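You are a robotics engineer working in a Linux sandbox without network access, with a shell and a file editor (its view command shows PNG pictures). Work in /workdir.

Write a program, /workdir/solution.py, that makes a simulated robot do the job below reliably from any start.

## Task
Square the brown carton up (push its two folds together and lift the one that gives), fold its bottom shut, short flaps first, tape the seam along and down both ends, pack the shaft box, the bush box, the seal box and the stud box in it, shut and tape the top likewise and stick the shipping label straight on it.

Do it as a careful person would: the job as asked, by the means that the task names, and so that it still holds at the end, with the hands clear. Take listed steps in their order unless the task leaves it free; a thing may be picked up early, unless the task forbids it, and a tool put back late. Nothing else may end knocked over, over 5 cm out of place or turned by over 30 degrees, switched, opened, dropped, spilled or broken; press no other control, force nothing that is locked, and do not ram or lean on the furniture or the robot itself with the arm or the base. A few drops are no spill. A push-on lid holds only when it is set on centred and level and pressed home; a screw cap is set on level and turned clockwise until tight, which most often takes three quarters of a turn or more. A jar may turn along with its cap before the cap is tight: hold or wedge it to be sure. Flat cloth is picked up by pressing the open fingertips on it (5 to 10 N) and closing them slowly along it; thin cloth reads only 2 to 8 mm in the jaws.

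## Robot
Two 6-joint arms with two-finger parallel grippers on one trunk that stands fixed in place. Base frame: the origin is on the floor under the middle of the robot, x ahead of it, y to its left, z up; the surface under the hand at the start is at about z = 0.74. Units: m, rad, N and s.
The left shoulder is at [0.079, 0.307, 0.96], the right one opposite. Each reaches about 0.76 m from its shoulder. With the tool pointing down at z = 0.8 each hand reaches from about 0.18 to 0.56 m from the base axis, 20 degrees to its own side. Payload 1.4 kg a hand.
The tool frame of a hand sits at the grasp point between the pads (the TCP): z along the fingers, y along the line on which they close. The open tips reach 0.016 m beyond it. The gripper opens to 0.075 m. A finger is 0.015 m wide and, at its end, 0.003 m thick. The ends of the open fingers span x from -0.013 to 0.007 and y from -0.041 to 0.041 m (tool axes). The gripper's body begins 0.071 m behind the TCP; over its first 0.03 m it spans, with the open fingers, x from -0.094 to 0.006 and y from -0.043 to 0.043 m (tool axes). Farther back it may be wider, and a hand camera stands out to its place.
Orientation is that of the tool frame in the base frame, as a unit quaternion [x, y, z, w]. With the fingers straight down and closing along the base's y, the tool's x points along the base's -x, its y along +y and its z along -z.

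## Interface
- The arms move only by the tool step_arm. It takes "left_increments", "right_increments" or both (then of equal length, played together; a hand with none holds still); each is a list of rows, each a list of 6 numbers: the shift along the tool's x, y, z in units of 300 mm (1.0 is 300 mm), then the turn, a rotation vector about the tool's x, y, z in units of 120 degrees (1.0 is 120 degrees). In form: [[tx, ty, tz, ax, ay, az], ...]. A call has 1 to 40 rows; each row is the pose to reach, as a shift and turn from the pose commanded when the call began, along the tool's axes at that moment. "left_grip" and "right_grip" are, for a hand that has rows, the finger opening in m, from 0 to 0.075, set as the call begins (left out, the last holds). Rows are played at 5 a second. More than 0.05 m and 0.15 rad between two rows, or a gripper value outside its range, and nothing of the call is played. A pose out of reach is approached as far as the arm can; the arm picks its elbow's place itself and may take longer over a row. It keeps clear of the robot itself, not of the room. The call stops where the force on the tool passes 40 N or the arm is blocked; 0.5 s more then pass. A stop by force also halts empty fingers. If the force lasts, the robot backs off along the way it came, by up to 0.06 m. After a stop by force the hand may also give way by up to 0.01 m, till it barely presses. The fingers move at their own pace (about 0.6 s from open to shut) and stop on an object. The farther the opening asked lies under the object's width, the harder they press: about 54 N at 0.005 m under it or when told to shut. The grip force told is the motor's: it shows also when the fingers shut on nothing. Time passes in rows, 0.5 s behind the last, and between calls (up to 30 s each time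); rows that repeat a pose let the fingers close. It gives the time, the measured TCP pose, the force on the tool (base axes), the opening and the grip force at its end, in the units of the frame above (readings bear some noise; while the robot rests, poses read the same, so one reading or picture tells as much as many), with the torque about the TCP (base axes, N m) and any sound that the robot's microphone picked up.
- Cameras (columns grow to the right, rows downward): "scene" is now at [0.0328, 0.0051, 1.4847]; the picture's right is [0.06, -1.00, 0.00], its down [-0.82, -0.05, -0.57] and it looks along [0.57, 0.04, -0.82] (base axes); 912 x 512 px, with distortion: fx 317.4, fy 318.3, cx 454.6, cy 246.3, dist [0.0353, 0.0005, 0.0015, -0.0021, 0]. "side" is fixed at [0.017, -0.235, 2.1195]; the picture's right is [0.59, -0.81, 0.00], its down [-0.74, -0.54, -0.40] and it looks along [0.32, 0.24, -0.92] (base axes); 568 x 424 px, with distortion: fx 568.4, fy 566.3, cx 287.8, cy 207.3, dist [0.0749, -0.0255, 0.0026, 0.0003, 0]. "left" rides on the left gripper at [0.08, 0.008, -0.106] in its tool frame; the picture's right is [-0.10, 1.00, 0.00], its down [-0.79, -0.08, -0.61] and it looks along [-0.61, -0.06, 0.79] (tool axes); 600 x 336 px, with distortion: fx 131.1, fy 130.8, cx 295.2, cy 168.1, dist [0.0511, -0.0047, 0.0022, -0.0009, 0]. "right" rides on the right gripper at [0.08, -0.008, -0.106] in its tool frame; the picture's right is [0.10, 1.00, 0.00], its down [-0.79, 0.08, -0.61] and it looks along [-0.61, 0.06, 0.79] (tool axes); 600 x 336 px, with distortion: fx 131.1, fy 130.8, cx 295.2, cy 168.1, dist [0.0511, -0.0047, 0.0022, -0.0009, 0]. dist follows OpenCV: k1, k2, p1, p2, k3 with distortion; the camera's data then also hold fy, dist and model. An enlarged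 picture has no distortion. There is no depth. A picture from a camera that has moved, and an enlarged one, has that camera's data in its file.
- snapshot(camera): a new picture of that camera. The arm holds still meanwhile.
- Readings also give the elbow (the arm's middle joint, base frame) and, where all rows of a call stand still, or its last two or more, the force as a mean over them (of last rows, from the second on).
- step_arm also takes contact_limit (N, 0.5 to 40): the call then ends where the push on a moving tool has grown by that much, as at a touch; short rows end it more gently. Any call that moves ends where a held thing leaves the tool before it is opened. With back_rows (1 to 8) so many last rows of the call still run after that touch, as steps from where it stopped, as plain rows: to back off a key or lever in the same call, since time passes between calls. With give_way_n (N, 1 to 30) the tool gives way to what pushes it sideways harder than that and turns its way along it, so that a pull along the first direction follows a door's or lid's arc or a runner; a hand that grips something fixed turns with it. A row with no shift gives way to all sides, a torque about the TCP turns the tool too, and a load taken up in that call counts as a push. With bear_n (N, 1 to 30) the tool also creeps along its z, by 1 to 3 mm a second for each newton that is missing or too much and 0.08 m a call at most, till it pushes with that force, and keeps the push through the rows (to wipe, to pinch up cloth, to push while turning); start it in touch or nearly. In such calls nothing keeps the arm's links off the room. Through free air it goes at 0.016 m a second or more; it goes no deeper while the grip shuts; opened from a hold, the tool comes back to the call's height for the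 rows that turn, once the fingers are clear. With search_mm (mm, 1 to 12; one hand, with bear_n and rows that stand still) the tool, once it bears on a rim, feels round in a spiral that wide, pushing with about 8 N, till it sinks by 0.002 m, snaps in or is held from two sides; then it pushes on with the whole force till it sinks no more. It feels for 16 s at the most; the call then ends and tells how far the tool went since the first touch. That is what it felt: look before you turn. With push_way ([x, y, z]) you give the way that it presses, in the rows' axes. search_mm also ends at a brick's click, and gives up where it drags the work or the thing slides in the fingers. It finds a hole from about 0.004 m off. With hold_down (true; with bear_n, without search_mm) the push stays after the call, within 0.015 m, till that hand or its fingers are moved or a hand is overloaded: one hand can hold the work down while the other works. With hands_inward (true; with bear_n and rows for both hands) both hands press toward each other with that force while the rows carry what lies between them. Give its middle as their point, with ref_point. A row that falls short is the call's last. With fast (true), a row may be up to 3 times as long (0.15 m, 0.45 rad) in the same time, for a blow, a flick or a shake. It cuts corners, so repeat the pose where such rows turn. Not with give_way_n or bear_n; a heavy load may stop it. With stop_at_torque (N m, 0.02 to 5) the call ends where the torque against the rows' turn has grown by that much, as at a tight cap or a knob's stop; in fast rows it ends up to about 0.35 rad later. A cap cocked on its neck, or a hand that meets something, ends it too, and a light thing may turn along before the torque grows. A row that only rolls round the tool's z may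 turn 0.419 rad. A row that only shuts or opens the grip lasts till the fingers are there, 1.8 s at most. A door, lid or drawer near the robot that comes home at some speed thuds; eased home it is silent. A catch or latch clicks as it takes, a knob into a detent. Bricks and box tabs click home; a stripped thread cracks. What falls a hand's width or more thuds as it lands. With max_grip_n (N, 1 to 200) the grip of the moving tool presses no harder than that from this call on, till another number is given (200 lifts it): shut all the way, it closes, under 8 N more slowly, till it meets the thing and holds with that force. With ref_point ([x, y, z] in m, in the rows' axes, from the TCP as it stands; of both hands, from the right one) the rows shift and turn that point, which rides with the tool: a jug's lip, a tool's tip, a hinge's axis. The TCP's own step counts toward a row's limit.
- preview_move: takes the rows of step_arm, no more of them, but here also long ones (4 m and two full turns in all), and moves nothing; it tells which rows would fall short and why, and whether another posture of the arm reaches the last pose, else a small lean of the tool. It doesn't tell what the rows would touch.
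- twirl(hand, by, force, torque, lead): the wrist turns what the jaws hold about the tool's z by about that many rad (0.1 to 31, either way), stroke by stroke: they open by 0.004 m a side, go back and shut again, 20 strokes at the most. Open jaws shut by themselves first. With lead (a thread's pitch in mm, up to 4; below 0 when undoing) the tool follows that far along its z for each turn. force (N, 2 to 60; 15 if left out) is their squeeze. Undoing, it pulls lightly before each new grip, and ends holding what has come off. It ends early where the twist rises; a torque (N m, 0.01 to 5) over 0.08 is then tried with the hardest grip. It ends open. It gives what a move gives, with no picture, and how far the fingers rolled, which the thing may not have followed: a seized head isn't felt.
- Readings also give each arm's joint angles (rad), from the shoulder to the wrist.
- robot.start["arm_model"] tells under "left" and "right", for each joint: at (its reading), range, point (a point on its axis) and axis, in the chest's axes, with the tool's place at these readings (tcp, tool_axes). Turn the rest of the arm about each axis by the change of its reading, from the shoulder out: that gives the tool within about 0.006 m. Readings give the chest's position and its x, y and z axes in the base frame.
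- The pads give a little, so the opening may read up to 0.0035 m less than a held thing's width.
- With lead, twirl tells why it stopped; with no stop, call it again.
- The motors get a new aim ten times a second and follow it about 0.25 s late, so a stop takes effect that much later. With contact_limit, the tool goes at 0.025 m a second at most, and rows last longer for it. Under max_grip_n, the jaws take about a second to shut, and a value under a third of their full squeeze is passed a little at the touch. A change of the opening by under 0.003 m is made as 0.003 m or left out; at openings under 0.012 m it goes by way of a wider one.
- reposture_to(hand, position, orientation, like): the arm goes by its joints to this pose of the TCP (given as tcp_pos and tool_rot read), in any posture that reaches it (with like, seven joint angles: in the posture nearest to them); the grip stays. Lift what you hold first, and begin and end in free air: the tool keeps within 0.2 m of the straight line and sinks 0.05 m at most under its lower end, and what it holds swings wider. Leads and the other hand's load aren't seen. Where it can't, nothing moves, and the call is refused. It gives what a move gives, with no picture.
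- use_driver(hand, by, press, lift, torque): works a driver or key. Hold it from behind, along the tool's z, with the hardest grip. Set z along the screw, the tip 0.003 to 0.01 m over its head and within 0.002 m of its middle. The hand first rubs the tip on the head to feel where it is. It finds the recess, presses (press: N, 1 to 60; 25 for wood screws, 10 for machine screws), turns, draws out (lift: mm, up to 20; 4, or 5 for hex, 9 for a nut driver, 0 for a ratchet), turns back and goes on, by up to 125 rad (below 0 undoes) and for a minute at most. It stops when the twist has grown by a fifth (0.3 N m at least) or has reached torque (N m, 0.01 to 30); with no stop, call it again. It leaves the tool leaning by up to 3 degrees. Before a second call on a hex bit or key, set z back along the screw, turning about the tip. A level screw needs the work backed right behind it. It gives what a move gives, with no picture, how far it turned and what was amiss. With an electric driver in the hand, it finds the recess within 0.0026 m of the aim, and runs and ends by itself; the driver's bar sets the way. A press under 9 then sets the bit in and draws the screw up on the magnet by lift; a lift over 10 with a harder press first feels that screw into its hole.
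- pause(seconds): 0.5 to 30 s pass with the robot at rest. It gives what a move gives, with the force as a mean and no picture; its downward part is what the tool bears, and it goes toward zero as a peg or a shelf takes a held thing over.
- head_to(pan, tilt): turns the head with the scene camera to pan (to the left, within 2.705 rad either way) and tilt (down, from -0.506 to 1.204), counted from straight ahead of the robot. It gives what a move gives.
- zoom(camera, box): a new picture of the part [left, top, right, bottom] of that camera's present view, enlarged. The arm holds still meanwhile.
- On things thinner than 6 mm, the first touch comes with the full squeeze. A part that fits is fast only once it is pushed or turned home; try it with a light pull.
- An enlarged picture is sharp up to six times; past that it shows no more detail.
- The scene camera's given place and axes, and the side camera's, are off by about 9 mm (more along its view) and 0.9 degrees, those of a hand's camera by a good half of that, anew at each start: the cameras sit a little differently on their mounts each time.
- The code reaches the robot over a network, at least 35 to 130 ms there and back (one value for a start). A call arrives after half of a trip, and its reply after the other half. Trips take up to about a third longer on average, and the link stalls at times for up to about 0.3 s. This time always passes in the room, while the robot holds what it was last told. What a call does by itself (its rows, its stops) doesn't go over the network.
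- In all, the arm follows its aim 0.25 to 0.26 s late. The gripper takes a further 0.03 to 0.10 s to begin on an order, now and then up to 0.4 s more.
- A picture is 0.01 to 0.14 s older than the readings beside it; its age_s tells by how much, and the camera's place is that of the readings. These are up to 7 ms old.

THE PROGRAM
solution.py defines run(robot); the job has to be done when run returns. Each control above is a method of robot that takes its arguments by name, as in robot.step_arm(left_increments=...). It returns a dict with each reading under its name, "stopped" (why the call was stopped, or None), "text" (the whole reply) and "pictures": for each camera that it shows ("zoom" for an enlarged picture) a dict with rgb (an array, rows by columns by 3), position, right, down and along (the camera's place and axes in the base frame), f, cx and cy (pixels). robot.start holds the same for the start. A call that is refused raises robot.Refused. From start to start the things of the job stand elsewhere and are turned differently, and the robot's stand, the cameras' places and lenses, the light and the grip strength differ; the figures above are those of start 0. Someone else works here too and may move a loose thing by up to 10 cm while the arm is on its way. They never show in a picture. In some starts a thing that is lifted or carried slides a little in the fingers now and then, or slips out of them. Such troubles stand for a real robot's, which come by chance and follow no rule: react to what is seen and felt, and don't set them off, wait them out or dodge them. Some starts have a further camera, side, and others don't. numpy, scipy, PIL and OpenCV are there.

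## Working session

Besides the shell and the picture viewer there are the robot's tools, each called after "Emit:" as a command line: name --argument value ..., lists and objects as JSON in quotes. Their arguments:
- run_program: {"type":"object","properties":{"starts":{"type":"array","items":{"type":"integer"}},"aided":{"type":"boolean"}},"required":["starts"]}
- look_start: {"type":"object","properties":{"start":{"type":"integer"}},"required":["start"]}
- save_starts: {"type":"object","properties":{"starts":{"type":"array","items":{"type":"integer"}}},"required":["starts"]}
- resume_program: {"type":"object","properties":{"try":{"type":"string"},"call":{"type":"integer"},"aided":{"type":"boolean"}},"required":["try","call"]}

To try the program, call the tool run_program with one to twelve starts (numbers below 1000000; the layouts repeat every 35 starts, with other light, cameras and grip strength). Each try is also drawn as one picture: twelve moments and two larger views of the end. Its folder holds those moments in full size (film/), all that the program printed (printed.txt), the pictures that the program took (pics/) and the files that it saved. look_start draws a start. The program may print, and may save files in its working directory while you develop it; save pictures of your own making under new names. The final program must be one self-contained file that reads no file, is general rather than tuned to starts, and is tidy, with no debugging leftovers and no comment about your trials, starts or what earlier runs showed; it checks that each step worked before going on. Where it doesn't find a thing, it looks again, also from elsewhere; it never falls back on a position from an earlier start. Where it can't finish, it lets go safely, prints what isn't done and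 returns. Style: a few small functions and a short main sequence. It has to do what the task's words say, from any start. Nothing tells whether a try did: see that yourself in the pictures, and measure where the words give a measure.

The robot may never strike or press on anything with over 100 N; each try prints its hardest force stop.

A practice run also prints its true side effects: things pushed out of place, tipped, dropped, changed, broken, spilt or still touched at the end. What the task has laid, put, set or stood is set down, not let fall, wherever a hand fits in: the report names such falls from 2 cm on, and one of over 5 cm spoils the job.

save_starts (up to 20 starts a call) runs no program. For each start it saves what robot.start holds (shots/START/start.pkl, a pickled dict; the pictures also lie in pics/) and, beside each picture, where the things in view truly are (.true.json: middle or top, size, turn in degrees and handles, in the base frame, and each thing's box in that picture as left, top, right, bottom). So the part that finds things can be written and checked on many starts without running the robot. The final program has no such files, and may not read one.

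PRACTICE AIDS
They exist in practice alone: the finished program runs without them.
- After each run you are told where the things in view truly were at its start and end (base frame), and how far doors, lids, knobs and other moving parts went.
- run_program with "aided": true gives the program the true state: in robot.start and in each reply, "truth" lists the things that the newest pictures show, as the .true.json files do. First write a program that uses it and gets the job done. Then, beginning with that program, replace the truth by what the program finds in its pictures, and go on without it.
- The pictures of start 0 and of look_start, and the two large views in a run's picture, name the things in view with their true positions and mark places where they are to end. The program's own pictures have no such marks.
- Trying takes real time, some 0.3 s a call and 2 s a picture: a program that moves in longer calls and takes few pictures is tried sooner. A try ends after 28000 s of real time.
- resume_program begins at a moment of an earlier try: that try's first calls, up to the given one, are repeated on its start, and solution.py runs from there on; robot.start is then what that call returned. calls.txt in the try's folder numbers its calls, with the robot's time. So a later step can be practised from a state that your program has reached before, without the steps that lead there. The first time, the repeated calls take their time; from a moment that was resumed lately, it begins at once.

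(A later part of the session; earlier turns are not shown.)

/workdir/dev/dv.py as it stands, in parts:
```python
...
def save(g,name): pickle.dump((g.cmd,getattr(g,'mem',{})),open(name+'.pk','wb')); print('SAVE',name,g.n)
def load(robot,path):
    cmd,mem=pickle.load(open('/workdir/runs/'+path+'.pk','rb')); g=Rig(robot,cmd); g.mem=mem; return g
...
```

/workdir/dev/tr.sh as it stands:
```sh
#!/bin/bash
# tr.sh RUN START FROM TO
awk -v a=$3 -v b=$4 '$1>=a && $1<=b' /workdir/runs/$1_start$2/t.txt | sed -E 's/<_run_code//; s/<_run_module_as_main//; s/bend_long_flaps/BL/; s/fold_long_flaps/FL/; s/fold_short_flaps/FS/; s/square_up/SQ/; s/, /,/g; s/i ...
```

```bash
cd /workdir && dev/tr.sh 081 53 526 598 210; echo; dev/tr.sh 081 40 520 640 210
```

```text
528 803 travel<retire<sightings C[458,25,792]/3/0  L[-227,619,243]F[0,0,0]o44
530 809 travel<FS C[460,25,792]/2/0 bbf=90 bw=92 fbf=90 lbf=90 L[6,168,164]F[0,-1,-1]o0
531 814 travel<FS C[458,25,792]/3/0 bw=92 lbf=90 rbf=90 R[25,-171,165]F[0,0,0]o0
532 815 track<FS C[458,25,792]/3/0 bw=92 lbf=90 rbf=90 L[7,144,162]F[0,0,1]o0 R[26,-147,162]F[0,0,1]o0
533 816 track<bend<FS C[458,25,792]/3/0 bw=92 lbf=90 rbf=90 L[7,127,167]F[0,0,1]o0 R[24,-131,168]F[0,0,1]o0
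535 817 track<bend<FS C[458,25,792]/3/0 bw=92 lbf=90 ltf=9 rbf=90 rtf=4 L[9,116,168]F[0,-2,0]o0 R[27,-120,167]F[0,1,0]o0
536 818 track<bend<FS C[458,25,792]/3/0 bw=92 lbf=90 ltf=20 rbf=90 rtf=12 L[7,101,165]F[0,-4,-2]o0 R[31,-110,165]F[0,3,-1]o0
537 819 track<bend<FS C[458,25,792]/3/0 bw=92 lbf=90 ltf=37 rbf=90 rtf=30 L[5,82,156]F[0,-4,-2]o0 R[29,-90,156]F[0,4,-1]o0
539 820 track<bend<FS C[458,25,792]/3/0 bw=92 lbf=90 ltf=50 rbf=90 rtf=45 L[5,70,146]F[0,-5,-3]o0 R[28,-74,145]F[0,4,-2]o0
540 821 track<bend<FS C[458,25,792]/3/0 bw=92 lbf=90 ltf=65 rbf=90 rtf=57 L[5,59,134]F[0,-5,-4]o0 R[28,-66,136]F[0,5,-3]o0
541 822 track<bend<FS C[458,25,792]/3/0 bw=92 lbf=90 ltf=79 rbf=90 rtf=77 L[6,46,120]F[0,-4,-4]o0 R[26,-51,119]F[0,3,-3]o0
543 824 track<bend<FS C[458,25,792]/3/0 bw=92 lbf=90 ltf=93 rbf=90 rtf=90 L[5,44,101]F[0,-2,-4]o0 R[26,-48,103]F[0,2,-4]o0
544 824 track<bend<FS C[458,25,792]/3/0 bw=92 fbf=90 lbf=90 ltf=106 rbf=90 rtf=96 L[6,46,83]F[0,0,-3]o0 R[26,-49,96]F[0,0,-4]o0
545 826 track<bend<FS C[458,24,792]/3/0 bbf=90 fbf=90 lbf=90 ltf=119 rbf=90 rtf=98 L[8,56,68]F[0,1,-3]o0 R[28,-50,94]F[0,-1,-3]o0
547 826 track<bend<FS C[458,24,792]/3/0 bbf=90 fbf=90 lbf=90 ltf=132 rbf=90 rtf=100 L[6,66,54]F[0,2,-3]o0 R[28,-54,92]F[0,-2,-3]o0
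548 827 track<bend<FS C[458,24,792]/3/0 bbf=90 fbf=90 lbf=90 ltf=148 rbf=90 rtf=101 L[1,79,39]F[0,3,-2]o0 R[28,-54,91]F[-1,-2,-2]o0
549 828 track<bend<FS C[458,24,792]/3/0 bbf=90 fbf=90 lbf=90 ltf=159 rbf=90 rtf=101 L[5,92,35]F[0,2,0]o0 R[27,-55,91]F[-1,-3,-1]o0
551 859 FS C[458,24,792]/3/0 bbf=90 fbf=90 lbf=90 ltf=159 rbf=90 rtf=101 L[6,93,35]F[0,2,0]o0 R[27,-56,91]F[-1,-3,-1]o0
552 863 leave<FS C[457,25,792]/3/0 bbf=90 bw=92 fbf=90 ltf=97 rbf=90 rtf=101 L[8,137,183]F[0,1,2]o0
553 869 travel<FS C[457,25,792]/3/0 bbf=90 bw=92 fbf=90 ltf=97 rbf=90 rtf=101 L[-106,30,173]F[1,-1,-2]o0
554 870 track<bend<FS C[457,25,792]/3/0 bbf=90 bw=92 fbf=90 ltf=97 rbf=90 rtf=101 L[-87,30,169]F[1,0,0]o0
556 871 track<bend<FS C[457,25,792]/3/0 bbf=90 btf=8 bw=92 fbf=90 ltf=97 rbf=90 rtf=101 L[-78,27,165]F[3,-1,-1]o0
557 872 track<bend<FS C[477,24,792]/-7/0 bbf=90 btf=8 bw=92 fbf=90 ltf=97 rbf=90 rtf=102 L[-81,19,164]F[4,-1,-2]o0 shaf[512,-50,772]/-103/0 bush[439,-49,764]/-98/0 seal[530,27,764]/-103/16 stud[452,25,776]/-100
558 873 track<bend<FS C[495,21,792]/-15/0 bbf=90 btf=7 bw=92 fbf=90 ltf=97 rbf=90 rtf=102 L[-84,9,156]F[4,0,-1]o0 shaf[518,-57,772]/-111/0 bush[447,-46,764]/-106/0 seal[547,16,764]/-111/16 stud[470,25,776]/-108
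560 874 track<bend<FS C[507,17,792]/-21/0 bbf=90 btf=6 bw=92 fbf=90 ltf=97 rbf=90 rtf=102 L[-88,5,143]F[3,1,-1]o0 shaf[522,-63,772]/-117/0 bush[452,-44,764]/-112/0 seal[558,7,764]/-117/16 stud[482,24,776]/-114/
561 875 track<bend<FS C[517,13,792]/-26/0 bbf=90 btf=4 bw=92 fbf=90 ltf=97 rbf=90 rtf=102 L[-90,2,129]F[3,1,0]o0 shaf[525,-68,772]/-122/0 bush[457,-43,764]/-117/0 seal[567,-2,764]/-122/16 stud[493,22,776]/-119/
562 876 track<bend<FS C[517,13,792]/-26/0 bbf=90 btf=5 bw=92 fbf=90 ltf=97 rbf=90 rtf=102 L[-90,2,129]F[4,0,-1]o0
564 879 leave<FS C[518,12,792]/-26/0 bbf=90 btf=5 bw=92 lbf=90 ltf=97 rtf=87 R[31,-128,182]F[0,-1,2]o0
565 880 FS C[517,13,792]/-26/0 bbf=90 bw=92 fbf=90 ltf=97 rbf=90 rtf=61 L[-150,-33,181]F[-1,1,1]o0
567 884 travel<FS C[518,12,792]/-26/0 bw=92 fbf=90 lbf=90 ltf=97 rtf=61 L[5,71,164]F[0,0,-1]o0
568 887 travel<FS C[518,12,792]/-26/0 bw=92 lbf=90 ltf=97 rbf=90 rtf=61 R[27,-87,168]F[0,-1,1]o0
569 888 track<FS C[518,12,792]/-26/0 bw=92 fbf=90 lbf=90 ltf=97 rtf=61 L[3,66,131]F[0,0,1]o0 R[27,-73,152]F[0,0,-1]o0
570 889 track<bend<FS C[518,12,792]/-26/0 bw=92 lbf=90 ltf=97 rbf=90 rtf=61 L[5,58,126]F[0,0,1]o0 R[26,-67,138]F[0,0,-1]o0
572 890 track<bend<FS C[518,12,792]/-26/0 bw=92 lbf=90 ltf=97 rbf=90 rtf=68 L[6,58,130]F[0,0,0]o0 R[26,-60,125]F[0,1,-1]o0
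573 891 track<bend<FS C[518,12,792]/-26/0 bw=92 lbf=90 ltf=97 rbf=90 rtf=84 L[4,54,110]F[0,0,-1]o0 R[27,-54,110]F[0,1,-2]o0
574 892 track<bend<FS C[518,12,792]/-26/0 bw=92 lbf=90 ltf=100 rbf=90 rtf=95 L[6,55,94]F[0,0,-2]o0 R[27,-53,97]F[1,1,-3]o0
576 893 track<bend<FS C[518,12,792]/-26/0 bw=92 fbf=90 lbf=90 ltf=116 rbf=90 rtf=98 L[5,57,76]F[0,0,-2]o0 R[27,-53,94]F[0,1,-3]o0
577 894 track<bend<FS C[518,12,792]/-26/0 bbf=90 bw=92 fbf=90 lbf=90 ltf=136 rtf=100 L[-7,63,46]F[0,1,-1]o0 R[27,-54,93]F[0,0,-2]o0
578 895 track<bend<FS C[518,12,792]/-26/0 bbf=90 fbf=90 lbf=90 ltf=142 rbf=90 rtf=99 L[-1,72,43]F[0,2,-1]o0 R[28,-53,93]F[0,0,-2]o0
580 896 track<bend<FS C[518,12,792]/-26/0 bbf=90 fbf=90 lbf=90 ltf=158 rbf=90 rtf=98 L[-1,90,31]F[0,2,-1]o0 R[28,-53,94]F[0,0,-2]o0
581 897 track<bend<FS C[518,12,792]/-26/0 bbf=90 fbf=90 lbf=90 ltf=159 rbf=90 rtf=99 L[1,91,33]F[0,2,0]o0 R[27,-53,93]F[0,-1,-2]o0
582 928 FS C[518,12,792]/-26/0 bbf=90 fbf=90 lbf=90 ltf=158 rbf=90 rtf=99 L[3,91,35]F[0,2,0]o0 R[27,-53,93]F[0,-1,-2]o0
583 931 leave<FS C[517,13,792]/-26/0 bbf=90 bw=92 fbf=90 ltf=97 rbf=90 rtf=99 L[8,138,190]F[0,0,0]o0
585 936 travel<FS C[517,13,792]/-26/0 bbf=90 bw=92 fbf=90 ltf=97 rbf=90 rtf=99 L[-108,34,169]F[0,0,0]o0
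586 937 track<bend<FS C[517,13,792]/-26/0 bbf=90 btf=3 bw=92 fbf=90 ltf=97 rbf=90 rtf=99 L[-89,33,172]F[2,-1,-2]o0
587 938 track<bend<FS C[517,13,792]/-26/0 bbf=90 btf=10 bw=92 fbf=90 ltf=97 rbf=90 rtf=99 L[-81,27,164]F[4,-1,-2]o0
589 939 track<bend<FS C[525,10,792]/-30/0 bbf=90 btf=15 bw=92 fbf=90 ltf=97 rbf=90 rtf=99 L[-74,26,163]F[5,-1,-2]o0 shaf[529,-72,772]/-125/0 bush[462,-43,764]/-120/0 seal[575,-9,763]/-125/15 stud[503,20,776]/-1
590 940 track<bend<FS C[538,3,792]/-34/0 bbf=90 btf=21 bw=92 fbf=90 ltf=97 rbf=90 rtf=99 L[-68,24,161]F[6,-1,-3]o0 shaf[534,-79,772]/-130/0 bush[471,-44,764]/-126/0 seal[586,-20,763]/-130/15 stud[517,15,776]/-1
591 941 track<bend<FS C[544,-1,792]/-38/0 bbf=90 btf=30 bw=92 fbf=90 ltf=97 rbf=90 rtf=98 L[-58,23,156]F[6,-1,-5]o0 shaf[536,-83,772]/-133/0 bush[474,-45,764]/-129/0 seal[591,-27,763]/-133/15 stud[523,12,776]/-
593 942 track<bend<FS C[544,-1,792]/-38/0 bbf=90 btf=44 bw=92 fbf=90 ltf=97 rbf=90 rtf=98 L[-47,23,146]F[6,-1,-7]o0
594 943 track<bend<FS C[544,-1,792]/-38/0 bbf=90 btf=51 bw=92 fbf=90 ltf=97 rbf=90 rtf=98 L[-43,23,141]F[4,-1,-8]o0
595 946 leave<FS C[545,-3,792]/-37/0 bbf=90 btf=51 bw=92 lbf=90 ltf=97 rtf=89 R[23,-137,185]F[0,-1,1]o0
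597 948 FS C[545,-3,792]/-37/0 bbf=90 btf=26 bw=92 ltf=97 rbf=90 rtf=88 L[-125,7,179]F[-1,1,1]o0

520 828 track<lower_box<persist C[464,54,792]/12/0 bbf=90 bw=92 fbf=90 rbf=90 L[-1,-8,149]F[0,0,0]o32 stud[460,54,893]/99/15
521 829 track<lower_box<persist C[464,54,792]/12/0 bbf=90 bw=92 fbf=90 lbf=90 rbf=90 L[-10,-13,80]F[0,0,1]o32 stud[451,46,824]/100/10
522 830 track<lower_box<persist C[465,54,792]/12/0 bbf=90 bw=92 fbf=90 lbf=90 rbf=90 L[-34,-11,51]F[0,0,0]o32 stud[430,43,794]/100/4
524 831 track<lower_box<persist C[465,54,792]/12/0 bbf=90 bw=92 fbf=90 lbf=90 rbf=90 L[-33,-4,39]F[0,1,-5]o32 stud[430,46,777]/99/28
525 832 lower_box<persist<pack C[465,54,792]/12/0 bbf=90 bw=92 fbf=90 lbf=90 rbf=90 L[-33,-4,37]F[1,1,-9]o32
526 833 grip<release<lower_box C[462,53,792]/12/0 bbf=90 bw=92 fbf=90 lbf=90 rbf=90 L[-27,-6,34]F[0,1,-7]o44 shaf[514,-5,773]/-84/90 bush[449,-29,764]/-79/0 seal[497,75,759]/104/4 stud[429,47,776]/99/28  stoppe
528 836 lower_box<persist C[462,53,792]/12/0 bbf=90 bw=92 fbf=90 L[1,-7,218]F[0,0,2]o44 stud[433,47,776]/102/28
533 842 travel<FS C[464,54,792]/12/0 bbf=90 bw=92 fbf=90 lbf=90 L[0,168,162]F[0,0,1]o0
535 847 travel<FS C[462,53,792]/12/0 bw=92 lbf=90 rbf=90 R[23,-168,165]F[0,0,0]o0
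536 848 track<FS C[462,53,792]/12/0 bw=92 lbf=90 rbf=90 L[2,144,165]F[0,0,0]o0 R[23,-143,163]F[0,0,1]o0
537 849 track<bend<FS C[462,53,792]/12/0 bw=92 lbf=90 rbf=90 L[2,130,167]F[0,0,0]o0 R[24,-129,167]F[0,0,1]o0
539 850 track<bend<FS C[462,53,792]/12/0 bw=92 lbf=90 ltf=5 rbf=90 rtf=5 L[1,119,164]F[0,-1,0]o0 R[24,-120,164]F[0,1,1]o0
540 851 track<bend<FS C[462,53,792]/12/0 bw=92 lbf=90 ltf=16 rbf=90 rtf=14 L[4,105,166]F[0,-4,-2]o0 R[30,-107,170]F[0,4,-1]o0
541 852 track<bend<FS C[462,53,792]/12/0 bw=92 lbf=90 ltf=32 rbf=90 rtf=31 L[2,87,156]F[0,-4,-2]o0 R[26,-87,160]F[0,4,-2]o0
543 853 track<bend<FS C[462,53,792]/12/0 bw=92 lbf=90 ltf=45 rbf=90 rtf=46 L[2,73,146]F[0,-4,-2]o0 R[26,-72,148]F[0,4,-3]o0
544 854 track<bend<FS C[462,53,792]/12/0 bw=92 lbf=90 ltf=58 rbf=90 rtf=61 L[2,64,135]F[0,-5,-3]o0 R[26,-62,136]F[0,5,-4]o0
545 855 track<bend<FS C[462,53,792]/12/0 bw=92 lbf=90 ltf=75 rbf=90 rtf=79 L[0,52,119]F[0,-4,-3]o0 R[23,-49,119]F[-1,3,-4]o0
547 856 track<bend<FS C[462,53,792]/12/0 bw=92 lbf=90 ltf=88 rbf=90 rtf=92 L[0,48,103]F[0,-2,-3]o0 R[23,-46,104]F[0,2,-4]o0
548 857 track<bend<FS C[462,53,792]/12/0 bw=92 lbf=90 ltf=101 rbf=90 rtf=99 L[0,50,87]F[0,-1,-4]o0 R[23,-47,95]F[0,1,-4]o0
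549 858 track<bend<FS C[462,53,792]/12/0 bw=92 fbf=90 lbf=90 ltf=115 rbf=90 rtf=101 L[2,55,70]F[0,1,-3]o0 R[23,-48,91]F[-1,0,-3]o0
551 859 track<bend<FS C[462,53,792]/12/0 bbf=90 fbf=90 lbf=90 ltf=132 rbf=90 rtf=101 L[1,70,54]F[0,2,-3]o0 R[24,-50,92]F[-1,-1,-3]o0
552 860 track<bend<FS C[462,53,792]/12/0 bbf=90 fbf=90 lbf=90 ltf=149 rbf=90 rtf=101 L[-3,83,39]F[0,2,-1]o0 R[24,-51,92]F[-1,-2,-2]o0
553 861 track<bend<FS C[462,53,792]/12/0 bbf=90 fbf=90 lbf=90 ltf=157 rbf=90 rtf=101 L[1,93,37]F[0,2,0]o0 R[24,-52,91]F[-1,-2,-1]o0
555 892 FS C[462,53,792]/12/0 bbf=90 fbf=90 lbf=90 ltf=158 rbf=90 rtf=101 L[1,94,37]F[0,2,0]o0 R[23,-52,92]F[-1,-2,-2]o0
556 895 leave<FS C[461,53,792]/12/0 bbf=90 bw=92 fbf=90 ltf=97 rbf=90 rtf=102 L[2,142,184]F[0,0,1]o0
557 902 travel<FS C[461,53,792]/12/0 bbf=90 bw=92 fbf=90 ltf=97 rbf=90 rtf=102 L[-110,31,174]F[1,-1,-1]o0
558 903 track<bend<FS C[461,53,792]/12/0 bbf=90 bw=92 fbf=90 ltf=97 rbf=90 rtf=102 L[-91,34,169]F[1,-1,-1]o0
560 904 track<bend<FS C[461,53,792]/12/0 bbf=90 btf=5 bw=92 fbf=90 ltf=97 rbf=90 rtf=102 L[-76,30,168]F[2,-1,-1]o0
561 905 track<bend<FS C[461,54,792]/12/0 bbf=90 btf=14 bw=92 fbf=90 ltf=97 rbf=90 rtf=102 L[-65,28,165]F[4,-1,-3]o0
562 906 track<bend<FS C[465,55,792]/10/0 bbf=90 btf=27 bw=92 fbf=90 ltf=97 rbf=90 rtf=102 L[-50,26,159]F[5,-1,-4]o0 seal[501,75,758]/103/4 stud[436,49,775]/100/27
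564 907 track<bend<FS C[465,55,792]/10/0 bbf=90 btf=42 bw=92 fbf=90 ltf=97 rbf=90 rtf=102 L[-35,26,149]F[5,-1,-5]o0 shaf[516,-5,773]/-86/90 bush[450,-27,764]/-81/0
565 908 track<bend<FS C[481,55,792]/2/0 bbf=90 btf=45 bw=92 fbf=90 ltf=97 rbf=90 rtf=101 L[-33,27,146]F[5,-2,-8]o0 shaf[523,-11,773]/-94/90 bush[455,-25,764]/-88/0 seal[519,70,758]/95/4 stud[452,53,775]/92/27
566 909 track<bend<FS C[481,55,792]/2/0 bbf=90 btf=45 bw=92 fbf=90 ltf=97 rbf=90 rtf=101 L[-35,25,146]F[5,-3,-11]o0
568 910 track<bend<FS C[481,55,792]/2/0 bbf=90 btf=45 bw=92 fbf=90 ltf=97 rbf=90 rtf=101 L[-36,24,145]F[4,-4,-11]o0
569 910 track<bend<FS C[481,55,792]/2/0 bbf=90 btf=45 bw=92 fbf=90 ltf=97 rbf=90 rtf=101 L[-36,24,145]F[3,-4,-11]o0
570 911 track<bend<FS C[481,55,792]/2/0 bbf=90 btf=45 bw=92 fbf=90 ltf=97 rbf=90 rtf=101 L[-38,22,143]F[3,-3,-11]o0
572 912 track<bend<FS C[481,55,792]/2/0 bbf=90 btf=45 bw=92 fbf=90 ltf=97 rbf=90 rtf=101 L[-39,21,142]F[2,-3,-10]o0
573 913 track<bend<FS C[481,55,792]/2/0 bbf=90 btf=45 bw=92 fbf=90 ltf=97 rbf=90 rtf=101 L[-41,21,140]F[2,-2,-10]o0
574 914 track<bend<FS C[481,55,792]/2/0 bbf=90 btf=45 bw=92 fbf=90 ltf=97 rbf=90 rtf=101 L[-41,22,139]F[2,-2,-10]o0
576 917 leave<FS C[482,55,792]/2/0 bbf=90 btf=46 bw=92 lbf=90 ltf=97 rtf=89 R[24,-134,183]F[0,0,1]o0
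577 918 FS C[482,55,792]/2/0 bbf=90 btf=24 bw=92 ltf=97 rbf=90 rtf=88 L[-116,15,182]F[-1,1,1]o0
579 925 travel<retire<sightings C[481,55,792]/2/0 bbf=90 btf=24 bw=92 fbf=90 ltf=97 rbf=90 rtf=88 L[-257,588,245]F[0,0,0]o0
581 930 travel<retire<FL C[481,55,792]/2/0  R[-305,-676,242]F[0,0,1]o0
584 937 travel<swing_to<FL C[483,55,792]/3/0 bbf=90 btf=24 bw=92 fbf=90 lbf=90 ltf=97 rtf=88 L[86,43,210]F[0,0,-1]o70
585 938 track<swing_to<FL C[483,55,792]/3/0 bbf=90 btf=24 bw=92 fbf=90 lbf=90 ltf=97 rtf=88 L[86,43,193]F[0,0,0]o70
586 939 track<swing_to<FL C[483,55,792]/3/0 bbf=90 btf=24 bw=92 fbf=90 lbf=90 ltf=97 rtf=88 L[86,42,172]F[0,-1,-1]o70
587 941 grip<swing_to<FL C[483,55,792]/3/0 bbf=90 btf=24 bw=92 fbf=90 ftf=3 lbf=90 ltf=97 rtf=88 L[86,43,170]F[0,-1,-1]o3
588 942 track<swing_to<FL C[494,54,792]/15/0 bbf=90 btf=24 bw=92 fbf=90 ftf=5 lbf=90 ltf=97 rtf=88 L[85,45,167]F[-1,1,0]o3 shaf[547,-3,773]/-82/90 bush[483,-30,764]/-76/0 seal[526,76,758]/107/4 stud[464,46,775]
589 943 track<swing_to<FL C[489,58,792]/28/0 bbf=90 btf=24 bw=92 fbf=90 ftf=3 lbf=90 ltf=97 rtf=88 L[87,43,165]F[-1,1,0]o3 shaf[553,16,773]/-68/90 bush[498,-26,764]/-63/0 seal[515,87,758]/121/4 stud[461,43,775]
590 945 track<swing_to<FL C[490,61,792]/41/0 bbf=90 btf=24 bw=92 fbf=90 lbf=90 ltf=97 rtf=88 L[88,42,163]F[0,0,0]o3 shaf[561,33,773]/-56/90 bush[516,-20,764]/-50/0 seal[508,94,758]/133/4 stud[465,40,775]/130/27
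591 946 track<swing_to<FL C[485,51,792]/52/0 bbf=90 btf=24 bw=92 fbf=90 lbf=90 ltf=97 rtf=88 L[92,41,162]F[2,0,1]o3 shaf[561,38,773]/-44/90 bush[527,-22,764]/-39/0 seal[496,88,759]/145/4 stud[465,26,775]/142/27
592 948 track<swing_to<FL C[493,50,792]/65/0 bbf=90 btf=24 bw=92 fbf=90 lbf=90 ltf=96 rtf=88 L[94,39,161]F[3,2,3]o3 shaf[570,55,773]/-31/90 bush[551,-11,764]/-25/0 seal[495,89,758]/158/4 stud[480,21,775]/155/27
593 948 track<swing_to<FL C[496,57,793]/67/0 bbf=90 btf=24 bw=92 fbf=90 lbf=90 ltf=96 rtf=88 L[92,38,161]F[3,2,4]o3 shaf[573,64,773]/-29/90 bush[556,-3,764]/-24/0 seal[498,95,759]/160/4 stud[484,27,775]/156/27
594 950 grip<swing_to<FL C[495,55,792]/67/0 btf=24 bw=92 fbf=90 lbf=90 ltf=96 rtf=88 L[112,31,174]F[0,3,3]o50
595 951 shift<swing_to<FL C[495,55,792]/67/0 btf=24 bw=92 fbf=90 lbf=90 ltf=96 rtf=88 L[111,32,191]F[0,2,1]o50
596 952 track<swing_to<FL C[495,55,792]/67/0 btf=24 bw=92 fbf=90 lbf=90 ltf=96 rtf=88 L[99,36,216]F[0,1,1]o50
597 953 track<swing_to<FL C[495,55,792]/67/0 btf=24 bw=92 fbf=90 lbf=90 ltf=96 rtf=88 L[96,35,217]F[0,1,1]o50
599 955 travel<swing_to<FL C[496,56,792]/67/0 bbf=90 btf=24 bw=92 fbf=90 lbf=90 ltf=96 rtf=88 L[86,48,205]F[0,-1,-1]o70
600 956 track<swing_to<FL C[496,56,792]/67/0 bbf=90 btf=24 bw=92 fbf=90 lbf=90 ltf=96 rtf=88 L[85,47,192]F[0,-1,-1]o70
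601 957 track<swing_to<FL C[496,56,792]/67/0 bbf=90 btf=24 bw=92 fbf=90 lbf=90 ltf=96 rtf=88 L[86,47,164]F[0,-1,-1]o70
602 958 grip<swing_to<FL C[496,56,792]/67/0 bbf=90 btf=24 bw=92 fbf=90 lbf=90 ltf=96 rtf=88 L[87,47,164]F[0,-1,-1]o3
603 959 track<swing_to<FL C[496,56,792]/67/0 bbf=90 btf=24 bw=92 fbf=90 lbf=90 ltf=96 rtf=88 L[88,47,164]F[0,-2,-2]o3
604 960 track<swing_to<FL C[498,56,793]/67/0 bbf=90 btf=24 bw=92 fbf=90 lbf=90 ltf=96 rtf=88 L[87,47,165]F[0,-4,-3]o3 stud[485,26,776]/157/27
605 961 track<swing_to<FL C[502,55,792]/67/0 bbf=90 btf=24 bw=92 fbf=90 lbf=90 ltf=96 rtf=88 L[89,48,164]F[1,-4,-3]o3 shaf[578,61,773]/-29/90 bush[561,-6,764]/-24/0 seal[503,93,758]/160/4 stud[489,25,775]/156/2
606 962 track<swing_to<FL C[503,54,793]/67/0 bbf=90 btf=24 bw=92 fbf=90 lbf=90 ltf=96 rtf=88 L[90,47,164]F[1,-4,-3]o3 shaf[580,61,773]/-30/90 bush[563,-6,764]/-24/0 seal[505,93,759]/159/4 stud[491,25,775]/156/2
607 962 track<swing_to<FL C[504,54,793]/66/0 bbf=90 btf=24 bw=92 fbf=90 lbf=90 ltf=96 rtf=88 L[92,48,164]F[1,-5,-3]o3
608 963 track<swing_to<FL C[505,55,792]/66/0 bbf=90 btf=24 bw=92 fbf=90 lbf=90 ltf=96 rtf=88 L[91,47,164]F[2,-5,-4]o3 shaf[582,61,773]/-30/90 seal[507,93,758]/159/4
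609 965 grip<swing_to<FL C[505,55,792]/66/0 bbf=90 btf=24 bw=92 fbf=90 lbf=90 ltf=96 rtf=88 L[97,40,167]F[1,-1,-1]o50
610 966 shift<swing_to<FL C[505,55,792]/66/0 bbf=90 btf=24 bw=92 fbf=90 lbf=90 ltf=96 rtf=88 L[95,41,183]F[0,1,1]o50
611 967 track<swing_to<FL C[505,53,792]/67/0 btf=24 bw=92 fbf=90 lbf=90 ltf=96 rtf=88 L[96,47,213]F[0,1,1]o50
612 968 track<swing_to<FL C[505,53,792]/67/0 btf=24 bw=92 fbf=90 lbf=90 ltf=96 rtf=88 L[95,46,217]F[0,2,1]o50
614 974 travel<BL<FL C[505,53,792]/67/0 bbf=90 btf=24 bw=92 ltf=96 rbf=90 rtf=88 R[-90,0,178]F[0,0,0]o40
615 977 travel<BL<FL C[505,53,792]/67/0 bbf=90 btf=24 bw=92 fbf=90 ltf=96 rtf=88 L[117,-1,174]F[0,0,0]o0
616 978 track<BL<FL C[505,53,792]/67/0 bbf=90 btf=24 bw=92 fbf=90 ltf=96 rtf=88 R[-73,1,171]F[1,0,-1]o40
617 979 track<bend<BL C[505,53,792]/67/0 bbf=90 btf=24 bw=92 fbf=90 ltf=96 rtf=88 R[-65,-3,172]F[1,0,-1]o40
619 980 track<bend<BL C[505,53,792]/67/0 bbf=90 btf=33 bw=92 lbf=90 ltf=96 rtf=88 R[-51,2,159]F[3,0,-2]o40
620 981 track<bend<BL C[505,53,792]/67/0 bbf=90 btf=45 bw=92 lbf=90 ltf=96 rtf=89 R[-40,2,150]F[5,-1,-5]o40
621 982 track<bend<BL C[505,53,792]/67/0 bbf=90 btf=60 bw=92 lbf=90 ltf=96 rtf=89 R[-30,2,137]F[4,-1,-6]o40
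623 983 track<bend<BL C[505,53,792]/67/0 bbf=90 btf=78 bw=92 lbf=90 ltf=96 rtf=89 R[-23,1,120]F[3,-1,-6]o40
624 984 track<bend<BL C[505,55,792]/66/0 bbf=90 btf=90 bw=92 fbf=90 lbf=90 ltf=96 rtf=90 R[-23,1,108]F[2,-1,-6]o40
625 985 BL<FL C[505,55,792]/66/0 bbf=90 btf=90 bw=92 fbf=90 lbf=90 ltf=96 rtf=90 R[-25,1,106]F[0,0,-11]o40
626 986 track<BL<FL C[505,55,792]/66/0 bbf=90 btf=90 bw=92 fbf=90 lbf=90 ltf=96 rtf=90 L[96,0,167]F[0,0,1]o0
627 987 track<bend<BL C[505,55,792]/66/0 bbf=90 btf=90 bw=92 fbf=90 lbf=90 ltf=96 rtf=90 L[93,-1,173]F[0,0,0]o0 R[-24,0,106]F[1,0,-12]o40
629 988 track<bend<BL C[505,55,792]/66/0 bbf=90 btf=90 bw=92 fbf=90 ftf=9 lbf=90 ltf=96 rtf=90 L[79,-2,169]F[-3,0,0]o0 R[-23,2,107]F[4,-1,-12]o40
630 989 track<bend<BL C[505,55,792]/66/0 bbf=90 btf=90 bw=92 fbf=90 ftf=23 lbf=90 ltf=96 rtf=90 L[62,1,164]F[-6,0,-1]o0 R[-22,2,107]F[6,-1,-13]o40
631 990 track<bend<BL C[505,55,792]/66/0 bbf=90 btf=90 bw=92 fbf=90 ftf=36 lbf=90 ltf=96 rtf=90 L[47,2,155]F[-6,-1,-2]o0 R[-23,2,106]F[6,-1,-13]o40
633 991 track<bend<BL C[505,55,792]/66/0 bbf=90 btf=90 bw=92 fbf=90 ftf=39 lbf=90 ltf=96 rtf=90 L[45,2,153]F[-8,-3,-6]o0 R[-23,2,107]F[5,-2,-13]o40
634 992 track<bend<BL C[505,55,792]/66/0 bbf=90 btf=90 bw=92 fbf=90 ftf=39 lbf=90 ltf=96 rtf=90 L[44,2,153]F[-11,-7,-13]o0 R[-23,2,106]F[5,-2,-14]o40
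635 992 track<bend<BL C[505,55,792]/66/0 bbf=90 btf=90 bw=92 fbf=90 ftf=43 lbf=90 ltf=96 rtf=90 L[41,1,150]F[-10,-6,-13]o0 R[-23,1,105]F[6,-2,-14]o40
637 993 track<bend<BL C[505,55,792]/66/0 bbf=90 btf=90 bw=92 fbf=90 ftf=46 lbf=90 ltf=96 rtf=90 L[39,1,149]F[-9,-7,-14]o0 R[-23,2,104]F[6,-2,-14]o40
638 994 track<bend<BL C[505,55,792]/66/0 bbf=90 btf=90 bw=92 fbf=90 ftf=56 lbf=90 ltf=96 rtf=90 L[29,2,142]F[-7,-6,-13]o0 R[-25,2,99]F[5,-2,-13]o40
639 996 track<bend<BL C[505,55,792]/66/0 bbf=90 btf=88 bw=92 fbf=90 ftf=59 lbf=90 ltf=96 rtf=90 L[24,-2,142]F[-6,-7,-16]o0 R[-22,1,111]F[8,-3,-17]o40   stopped in row 3 (right hand): the arm was blocked (hand o
```

```bash
cd /workdir && for s in 42 56; do echo "=== $s"; grep -v '   match' runs/081_start$s/o.txt | awk '/^== 12 /{p=1} /^== 14/{p=0} p' | cut -c1-200 | grep -v '^roll\|roller\|~~~\|\^^^' | awk '/^ bend/{printf "%s/%s ",$2,$3; next} {print}' | head -50; done; echo === 41;  grep -v '   match' runs/081_start41/o.txt | awk '/^== 13 /{p=1} p' | cut -c1-250 | grep -v '^roll\|roller\|~~~\|\^^^' | awk '/^ bend/{printf "%s/%s ",$2,$3; next} {print}' | head -70
```

```text
=== 42
== 12 packing the stud box: call 471 t 741 cpu 52 real 3490
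carton top open (0.442 -0.004 5) 0.792 88 off [ 1.4 -1.3  0.   0.8] {'near': 0, 'far': -1, 'left': 1, 'right': -1} [64, 1, 75, 0]
  VISION BAD flap far 472
  VISION BAD flap left 472
stud box (0.298 0.275 92) 0 off [-1.4 -0.6  0.  -0.5]
has_moved stud box False 2
  in shaft box [ 0.038 -0.067  0.033] 87 90
  in bush box [-0.033 -0.073  0.024] -89 0
  in seal box [0.043 0.012 0.026] 88 21
  in stud box [-0.027  0.002  0.036] -82 28
is_packed stud box True True carton moved [-4.9  1.4  0.   0.5]
== 13 folding the short top flaps: call 493 t 774 cpu 55 real 3635
carton top open (0.439 -0.004 6) 0.792 88 off [-0.7  1.2  0.  -1. ] {'near': -1, 'far': -1, 'left': 1, 'right': -1} [113, 0, 4, 1]
  VISION BAD flap left 494
-5/0 9/3 23/7 36/2 50/1 64/2 78/2 92/2 106/3 120/2 134/1 148/0 155/-1 0/1 14/5 28/4 42/-1 56/-1 70/-2 carton top open (0.489 -0.009 -18) 0.792 88 off [ 0.2 -1.2  0.  -1.2] {'near': 1, 'far': -1, 'left': 100, 'right': 59} [97, 64, 2, 0]
54/0 68/-1 82/1 96/2 110/2 124/2 138/1 152/1 155/0 0/0 14/6 28/4 42/-1 56/-1 70/-1 carton top open (0.536 -0.036 -44) 0.792 88 off [-0.5 -1.7  0.  -1.1] {'near': 1, 'far': -1, 'left': 100, 'right': 60} [102, 69, 1, 0]
59/-6 73/-3 87/2 101/2 115/1 129/0 143/3 155/0 0/0 14/6 28/2 42/0 56/0 70/-2 70/-3 carton top open (0.566 -0.082 -70) 0.792 88 off [-1.8 -0.5  0.  -1.5] {'near': 1, 'far': -1, 'left': 100, 'right': 60} [101, 53, 1, 1]
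Traceback (most recent call last):
  File "solution.py", line 2427, in run
    try: step(rig)
  File "solution.py", line 2362, in <lambda>
    ('folding the short top flaps', lambda rig: fold_short_flaps(rig, 'top')),
  File "solution.py", line 1746, in fold_short_flaps
    raise Trouble('the short flaps would not stay in')
<run_path>.Trouble: the short flaps would not stay in

=== 56
== 12 packing the stud box: call 519 t 776 cpu 59 real 3557
carton top open (0.456 -0.001 2) 0.792 89 off [ 2.1  0.9  0.  -0.6] {'near': -1, 'right': 0, 'far': -1, 'left': 1} [106, 1, 3, -1]
  VISION BAD flap left 523
stud box (0.400 0.441 -92) 0 off [-1.1 -2.9  0.   0. ]
has_moved stud box False 3
  in shaft box [ 0.032 -0.066  0.032] 86 0
  in bush box [-0.023 -0.05   0.024] 85 0
  in seal box [0.05  0.012 0.027] 86 23
  in stud box [-0.02   0.019  0.04 ] -87 27
is_packed stud box True True carton moved [-2.4 -1.1  0.   0.5]
== 13 folding the short top flaps: call 544 t 814 cpu 62 real 3727
carton top open (0.456 -0.001 2) 0.792 89 off [ 2.3 -1.1  0.  -0.6] {'near': -2, 'right': -1, 'far': -1, 'left': 1} [115, 2, 2, -4]
  VISION BAD flap left 547
-5/-1 9/5 23/8 35/3 49/1 63/3 77/2 91/2 105/2 119/2 133/0 147/-1 155/-2 0/3 14/9 25/-2 39/-1 53/0 67/1 70/2 carton top open (0.514 -0.015 -27) 0.792 89 off [ 0.8 -0.9  0.  -1.7] {'near': 1, 'right': 58, 'far': -1, 'left': 101} [101, 62, 2, 0]
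52/-1 66/2 80/3 94/2 108/0 122/-3 136/-2 150/-1 155/-2 0/2 14/7 27/-2 41/7 55/-5 69/1 70/1 carton top open (0.558 -0.054 -56) 0.792 89 off [-0.6  0.1  0.  -0.6] {'near': 1, 'right': 60, 'far': -1, 'left': 101} [104, 54, 0, 1]
Traceback (most recent call last):
  File "solution.py", line 2427, in run
    try: step(rig)
  File "solution.py", line 2362, in <lambda>
    ('folding the short top flaps', lambda rig: fold_short_flaps(rig, 'top')),
  File "solution.py", line 1750, in fold_short_flaps
    rig.travel(hand, on(hand, first[hand], 0.04), 0)
  File "solution.py", line 434, in travel
    raise Trouble('a place is out of reach')
<run_path>.Trouble: a place is out of reach

=== 41
== 13 folding the short top flaps: call 570 t 887 cpu 64 real 4040
carton top open (0.483 0.026 6) 0.792 88 off [ 2.6 -2.3  0.  -0.3] {'near': -1, 'left': 1, 'far': 0, 'right': -2} [117, 1, 1, -1]
  VISION BAD flap left 571
-5/-1 9/2 23/8 35/5 49/0 63/2 77/2 91/3 105/2 119/-1 133/0 147/2 155/-2 0/1 14/6 28/3 42/6 56/3 70/3 70/2 carton top open (0.500 0.029 0) 0.792 88 off [ 2.8 -0.8  0.  -1. ] {'near': 31, 'left': 99, 'far': 0, 'right': 88} [101, 94, 2, 33]
== 14 folding the long top flaps: call 610 t 971 cpu 67 real 4461
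carton top open (0.500 0.029 0) 0.792 88 off [ 2.7 -0.6  0.  -0.8] {'near': 31, 'left': 99, 'far': 0, 'right': 88} [100, 94, 2, 33]
carton top open (0.500 0.029 0) 0.792 88 off [ 2.5 -0.9  0.  -0.9] {'near': 31, 'left': 99, 'far': 0, 'right': 88} [101, 94, 2, 33]
carton top open (0.438 -0.037 52) 0.792 88 off [ 0.6 -0.7  0.  -0.5] {'near': 31, 'left': 99, 'far': -1, 'right': 88} [98, 91, 1, 33]
28/0 42/0 56/1 70/1 84/0 88/4 -4/4 10/5 24/5 38/2 52/2 66/-1 80/1 88/2 carton top open (0.438 -0.037 52) 0.792 88 off [ 1.4 -0.5  0.  -1.1] {'near': 53, 'left': 99, 'far': 52, 'right': 89} [102, 92, 54, 53]
== 15 taping the top: call 656 t 1036 cpu 71 real 4733
gun (0.371 -0.500 -171) 0 off [ 1.4 -1.3  0.  -0.5]
has_moved gun False 2
carton top ajar (0.438 -0.037 52) 0.792 88 off [ 1.2  0.   0.  -1.3] {'near': 53, 'left': 99, 'far': 52, 'right': 89} [97, 93, 54, 53]
hold -0.002109607198771482 [-0.397  0.455 -9.049] bbf=90 btf=90 bw=92 fbf=90 ftf=90 lbf=90 ltf=99 lw=88 rbf=90 rtf=89
held (0.439 -0.035 52) off [-0.7 -1.   0.  -0.9]
hold -0.0031330998231185706 [ -1.124  -0.175 -12.921] bbf=90 btf=90 fbf=90 ftf=90 lbf=90 ltf=99 lw=88 rbf=90 rtf=90
held (0.440 -0.034 52) off [-1.2 -2.3  0.  -1.1]
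seam 13 1
taped 2 2 bbf=90 btf=90 bw=92 fbf=90 ftf=90 lbf=90 ltf=99 lw=88 rbf=90 rtf=90
carton top shut (0.437 -0.037 52) 0.792 88 off [1.  0.6 0.  0. ] {'near': 90, 'left': 99, 'far': 90, 'right': 90} []
taped share 1.0 {'near': 90.2, 'left': 98.9, 'far': 90.3, 'right': 90.0}
== 16 sticking the label on: call 749 t 1152 cpu 77 real 5409
carton top shut (0.437 -0.037 52) 0.792 88 off [ 1.2  0.8  0.  -0.1] {'near': 90, 'left': 99, 'far': 90, 'right': 90} []
carton top shut (0.437 0.050 9) 0.792 88 off [ 1.  -0.3  0.  -0.6] {'near': 90, 'left': 99, 'far': 90, 'right': 90} []
label plan 57.0 45 15 90 [0.393 0.043 0.847] 98.29106829891546 30
label (0.304 -0.387 22) off [ 1.1 -0.1  0.   0. ]
  VISION trouble the label is not on the carton
laid (0.304 -0.387 22) 0 [0.814, 0.816] off None true from aim [ -89.1 -430.1    0.   -76.3]
  VISION BAD laid 772
label lies [-0.089 -0.43 ] -76.29106829891546
  STOP 774 None ["row 39 (row 39: the arm would meet the robot's body; short by 0.007 m and 0.017 rad)"]
  STOP 775 None ["row 1 (row 1: the arm would meet the robot's body; short by 0.01 m and 0.017 rad)"]
  VISION trouble the label is not on the carton
laid (0.304 -0.387 22) 0 [0.814, 0.816] off None true from aim [ -89.1 -430.1    0.   -76.3]
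  VISION BAD laid 776
label lies [-0.089 -0.43 ] -76.29106829891546
  STOP 778 None ["row 27 (row 27: the arm would meet the robot's body; short by 0.01 m and 0.017 rad)"]
  STOP 779 None ["row 1 (row 1: the arm would meet the robot's body; short by 0.01 m and 0.017 rad)"]
  VISION trouble the label is not on the carton
laid (0.304 -0.387 22) 0 [0.814, 0.816] off None true from aim [ -89.1 -430.1    0.   -76.3]
  VISION BAD laid 780
label lies [-0.089 -0.43 ] -76.29106829891546
  STOP 782 None ["row 1 (row 1: the arm would meet the robot's body; short by 0.008 m and 0.052 rad)"]
  STOP 783 None ["row 1 (row 1: the arm would meet the robot's body; short by 0.01 m and 0.052 rad)"]
  VISION trouble the label is not on the carton
laid (0.304 -0.387 22) 0 [0.814, 0.816] off None true from aim [ -89.1 -430.1    0.   -76.3]
  VISION BAD laid 784
label lies [-0.089 -0.43 ] -76.29106829891546
  STOP 789 None ['row 28 (row 28: the arm would meet the other arm; short by 0.006 m and 0.0 rad)']
  STOP 791 None ['row 1 (row 1: the arm would meet the other arm; short by 0.006 m and 0.0 rad)']
refused it found no way there; nothing moved
no way [ 1.589  0.547  1.624  1.038  1.362 -0.135] [-1.158  0.386  1.268  1.351  0.027 -0.197] [-0.013  0.121]
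Traceback (most recent call last):
  File "solution.py", line 2427, in run
    try: step(rig)
  File "solution.py", line 2340, in stick_label
    rig.retire('right')
  File "solution.py", line 457, in retire
    self.travel(hand, T)
  File "solution.py", line 443, in travel
    for via in route(q, joints(hand, goal), lambda q: clearance(arm_balls(hand, q, riding), blocks, others)):
  File "solution.py", line 279, in route
    raise Trouble('the arm found no free way')
<run_path>.Trouble: the arm found no free way

== 17 putting the tape gun back: call 798 t 1282 cpu 117 real 5778
carton top shut (0.436 0.050 9) 0.792 88 off [ 1.9 -1.6  0.  -0.3] {'near': 90, 'left': 99, 'far': 90, 'right': 90} []
gun (0.368 -0.500 -172) 0 off [ 2.  -2.1  0.  -0.5]
has_moved gun False 3
gun (0.393 -0.025 -36) 0 off [-0.1  0.3  2.   0. ]
```

```bash
cd /workdir && dev/tr.sh 081 41 756 772 230; grep -n 'label' runs/081_start40/o.txt | grep -v match; awk '/take_label/' runs/081_start40/t.txt | cut -c1-250; python3 - <<'EOF'
import pickle
from PIL import Image
import numpy as np
def cases(p):
    f=open(p,'rb')
    while True:
        try: yield pickle.load(f)
        except EOFError: return
ims=[]
for s,lo,hi in ((41,757,771),(40,780,830)):
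    for c in cases(f'runs/081_start{s}/cases.pk'):
        if c[0]=='snap' and lo<=c[1]<=hi: print(s,c[1]); ims.append(Image.fromarray(c[2]['rgb']))
W=Image.new('RGB',(912*2,514*3))
for i,im in enumerate(ims[:6]): W.paste(im,(912*(i%2),514*(i//2)))
W.resize((1368,1156)).save('v/a.png')
EOF
```

```text
756 1172 shift<drag<slide_shut C[437,50,792]/9/0 btf=90 bw=92 ftf=90 lbf=90 ltf=99 rbf=90 rtf=90 L[32,117,150]F[-1,0,2]o0 R[-11,-84,155]F[-1,0,2]o0
759 1179 travel<retire<sightings C[438,50,792]/9/0 bbf=90 btf=90 bw=92 fbf=90 ftf=90 lbf=90 ltf=99 rtf=90 R[-339,-634,238]F[0,0,3]o0
761 1181 travel<take_label<stick_label C[438,50,792]/9/0 btf=90 bw=92 fbf=90 ftf=90 lbf=90 ltf=99 R[-253,-433,95]F[1,0,0]o40
762 1182 track<take_label<stick_label C[438,50,792]/9/0 btf=90 bw=92 fbf=90 ftf=90 lbf=90 ltf=99 R[-247,-429,90]F[2,1,-2]o40
764 1184 track<take_label<stick_label C[438,50,792]/9/0 btf=90 bw=92 fbf=90 ftf=90 lbf=90 ltf=99 R[-221,-418,83]F[6,4,-9]o40
765 1185 take_label<stick_label C[438,50,792]/9/0 btf=90 bw=92 fbf=90 ftf=90 lbf=90 ltf=99 R[-222,-415,85]F[-1,0,-1]o40
766 1187 take_label<stick_label C[438,50,792]/9/0 btf=90 bw=92 fbf=90 ftf=90 lbf=90 ltf=99 R[-239,-419,82]F[0,0,0]o0
768 1190 take_label<stick_label C[438,50,792]/9/0 btf=90 bw=92 fbf=90 ftf=90 lbf=90 ltf=99 R[-238,-418,182]F[-1,-1,1]o0
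769 1196 travel<stick_label C[437,50,792]/9/0 btf=90 bw=92 fbf=90 ftf=90 lbf=90 ltf=99 rtf=90 R[-44,-41,197]F[0,0,0]o0
770 1197 track<stick_label C[437,50,792]/9/0 btf=90 bw=92 ftf=90 lbf=90 ltf=99 rbf=90 rtf=90 R[-44,-40,160]F[0,0,0]o0
771 1199 track<stick_label C[437,50,792]/9/0 bbf=90 btf=90 bw=92 ftf=90 ltf=99 rbf=90 rtf=90 R[-45,-42,118]F[0,0,0]o0
8:label (0.395 -0.433 27) off [-1.2  0.1  0.   0. ]
486:== 16 sticking the label on: call 747 t 1133 cpu 74 real 5400
493:label plan 29.0 15 0 90 [0.391 0.025 0.847] 103.18119578688203 30
496:label (0.395 -0.433 27) off [-0.6  0.1  0.  -0.5]
499:label lies [ 0.001 -0.002] 0.5
502:label ends [ 0.001 -0.002] -1.0
766 1177 travel<take_label<stick_label C[436, 38, 792]/14/0 btf=90 bw=92 fbf=90 ftf=90 lbf=90 ltf=96 R[-227, -465, 96]F[0, 0, 0]o40   
767 1178 track<take_label<stick_label C[436, 38, 792]/14/0 btf=90 bw=92 fbf=90 ftf=90 lbf=90 ltf=96 R[-219, -461, 90]F[1, 0, 0]o40   
769 1179 track<take_label<stick_label C[436, 38, 792]/14/0 btf=90 bw=92 fbf=90 ftf=90 lbf=90 ltf=96 R[-188, -455, 85]F[1, 0, 0]o40   
770 1180 take_label<stick_label<_run_code C[436, 38, 792]/14/0 btf=90 bw=92 fbf=90 ftf=90 lbf=90 ltf=96 R[-188, -454, 89]F[1, 0, 0]o40   
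771 1182 take_label<stick_label<_run_code C[436, 38, 792]/14/0 btf=90 bw=92 fbf=90 ftf=90 lbf=90 ltf=96 R[-193, -455, 88]F[0, 0, 1]o0 ship[396, -433, 823]/-63/6  
773 1185 take_label<stick_label<_run_code C[436, 38, 792]/14/0 btf=90 bw=92 fbf=90 ftf=90 lbf=90 ltf=96 R[-192, -455, 186]F[-1, 0, 1]o0 ship[391, -436, 902]/-63/30  
41 763
41 767
40 780
40 786
```

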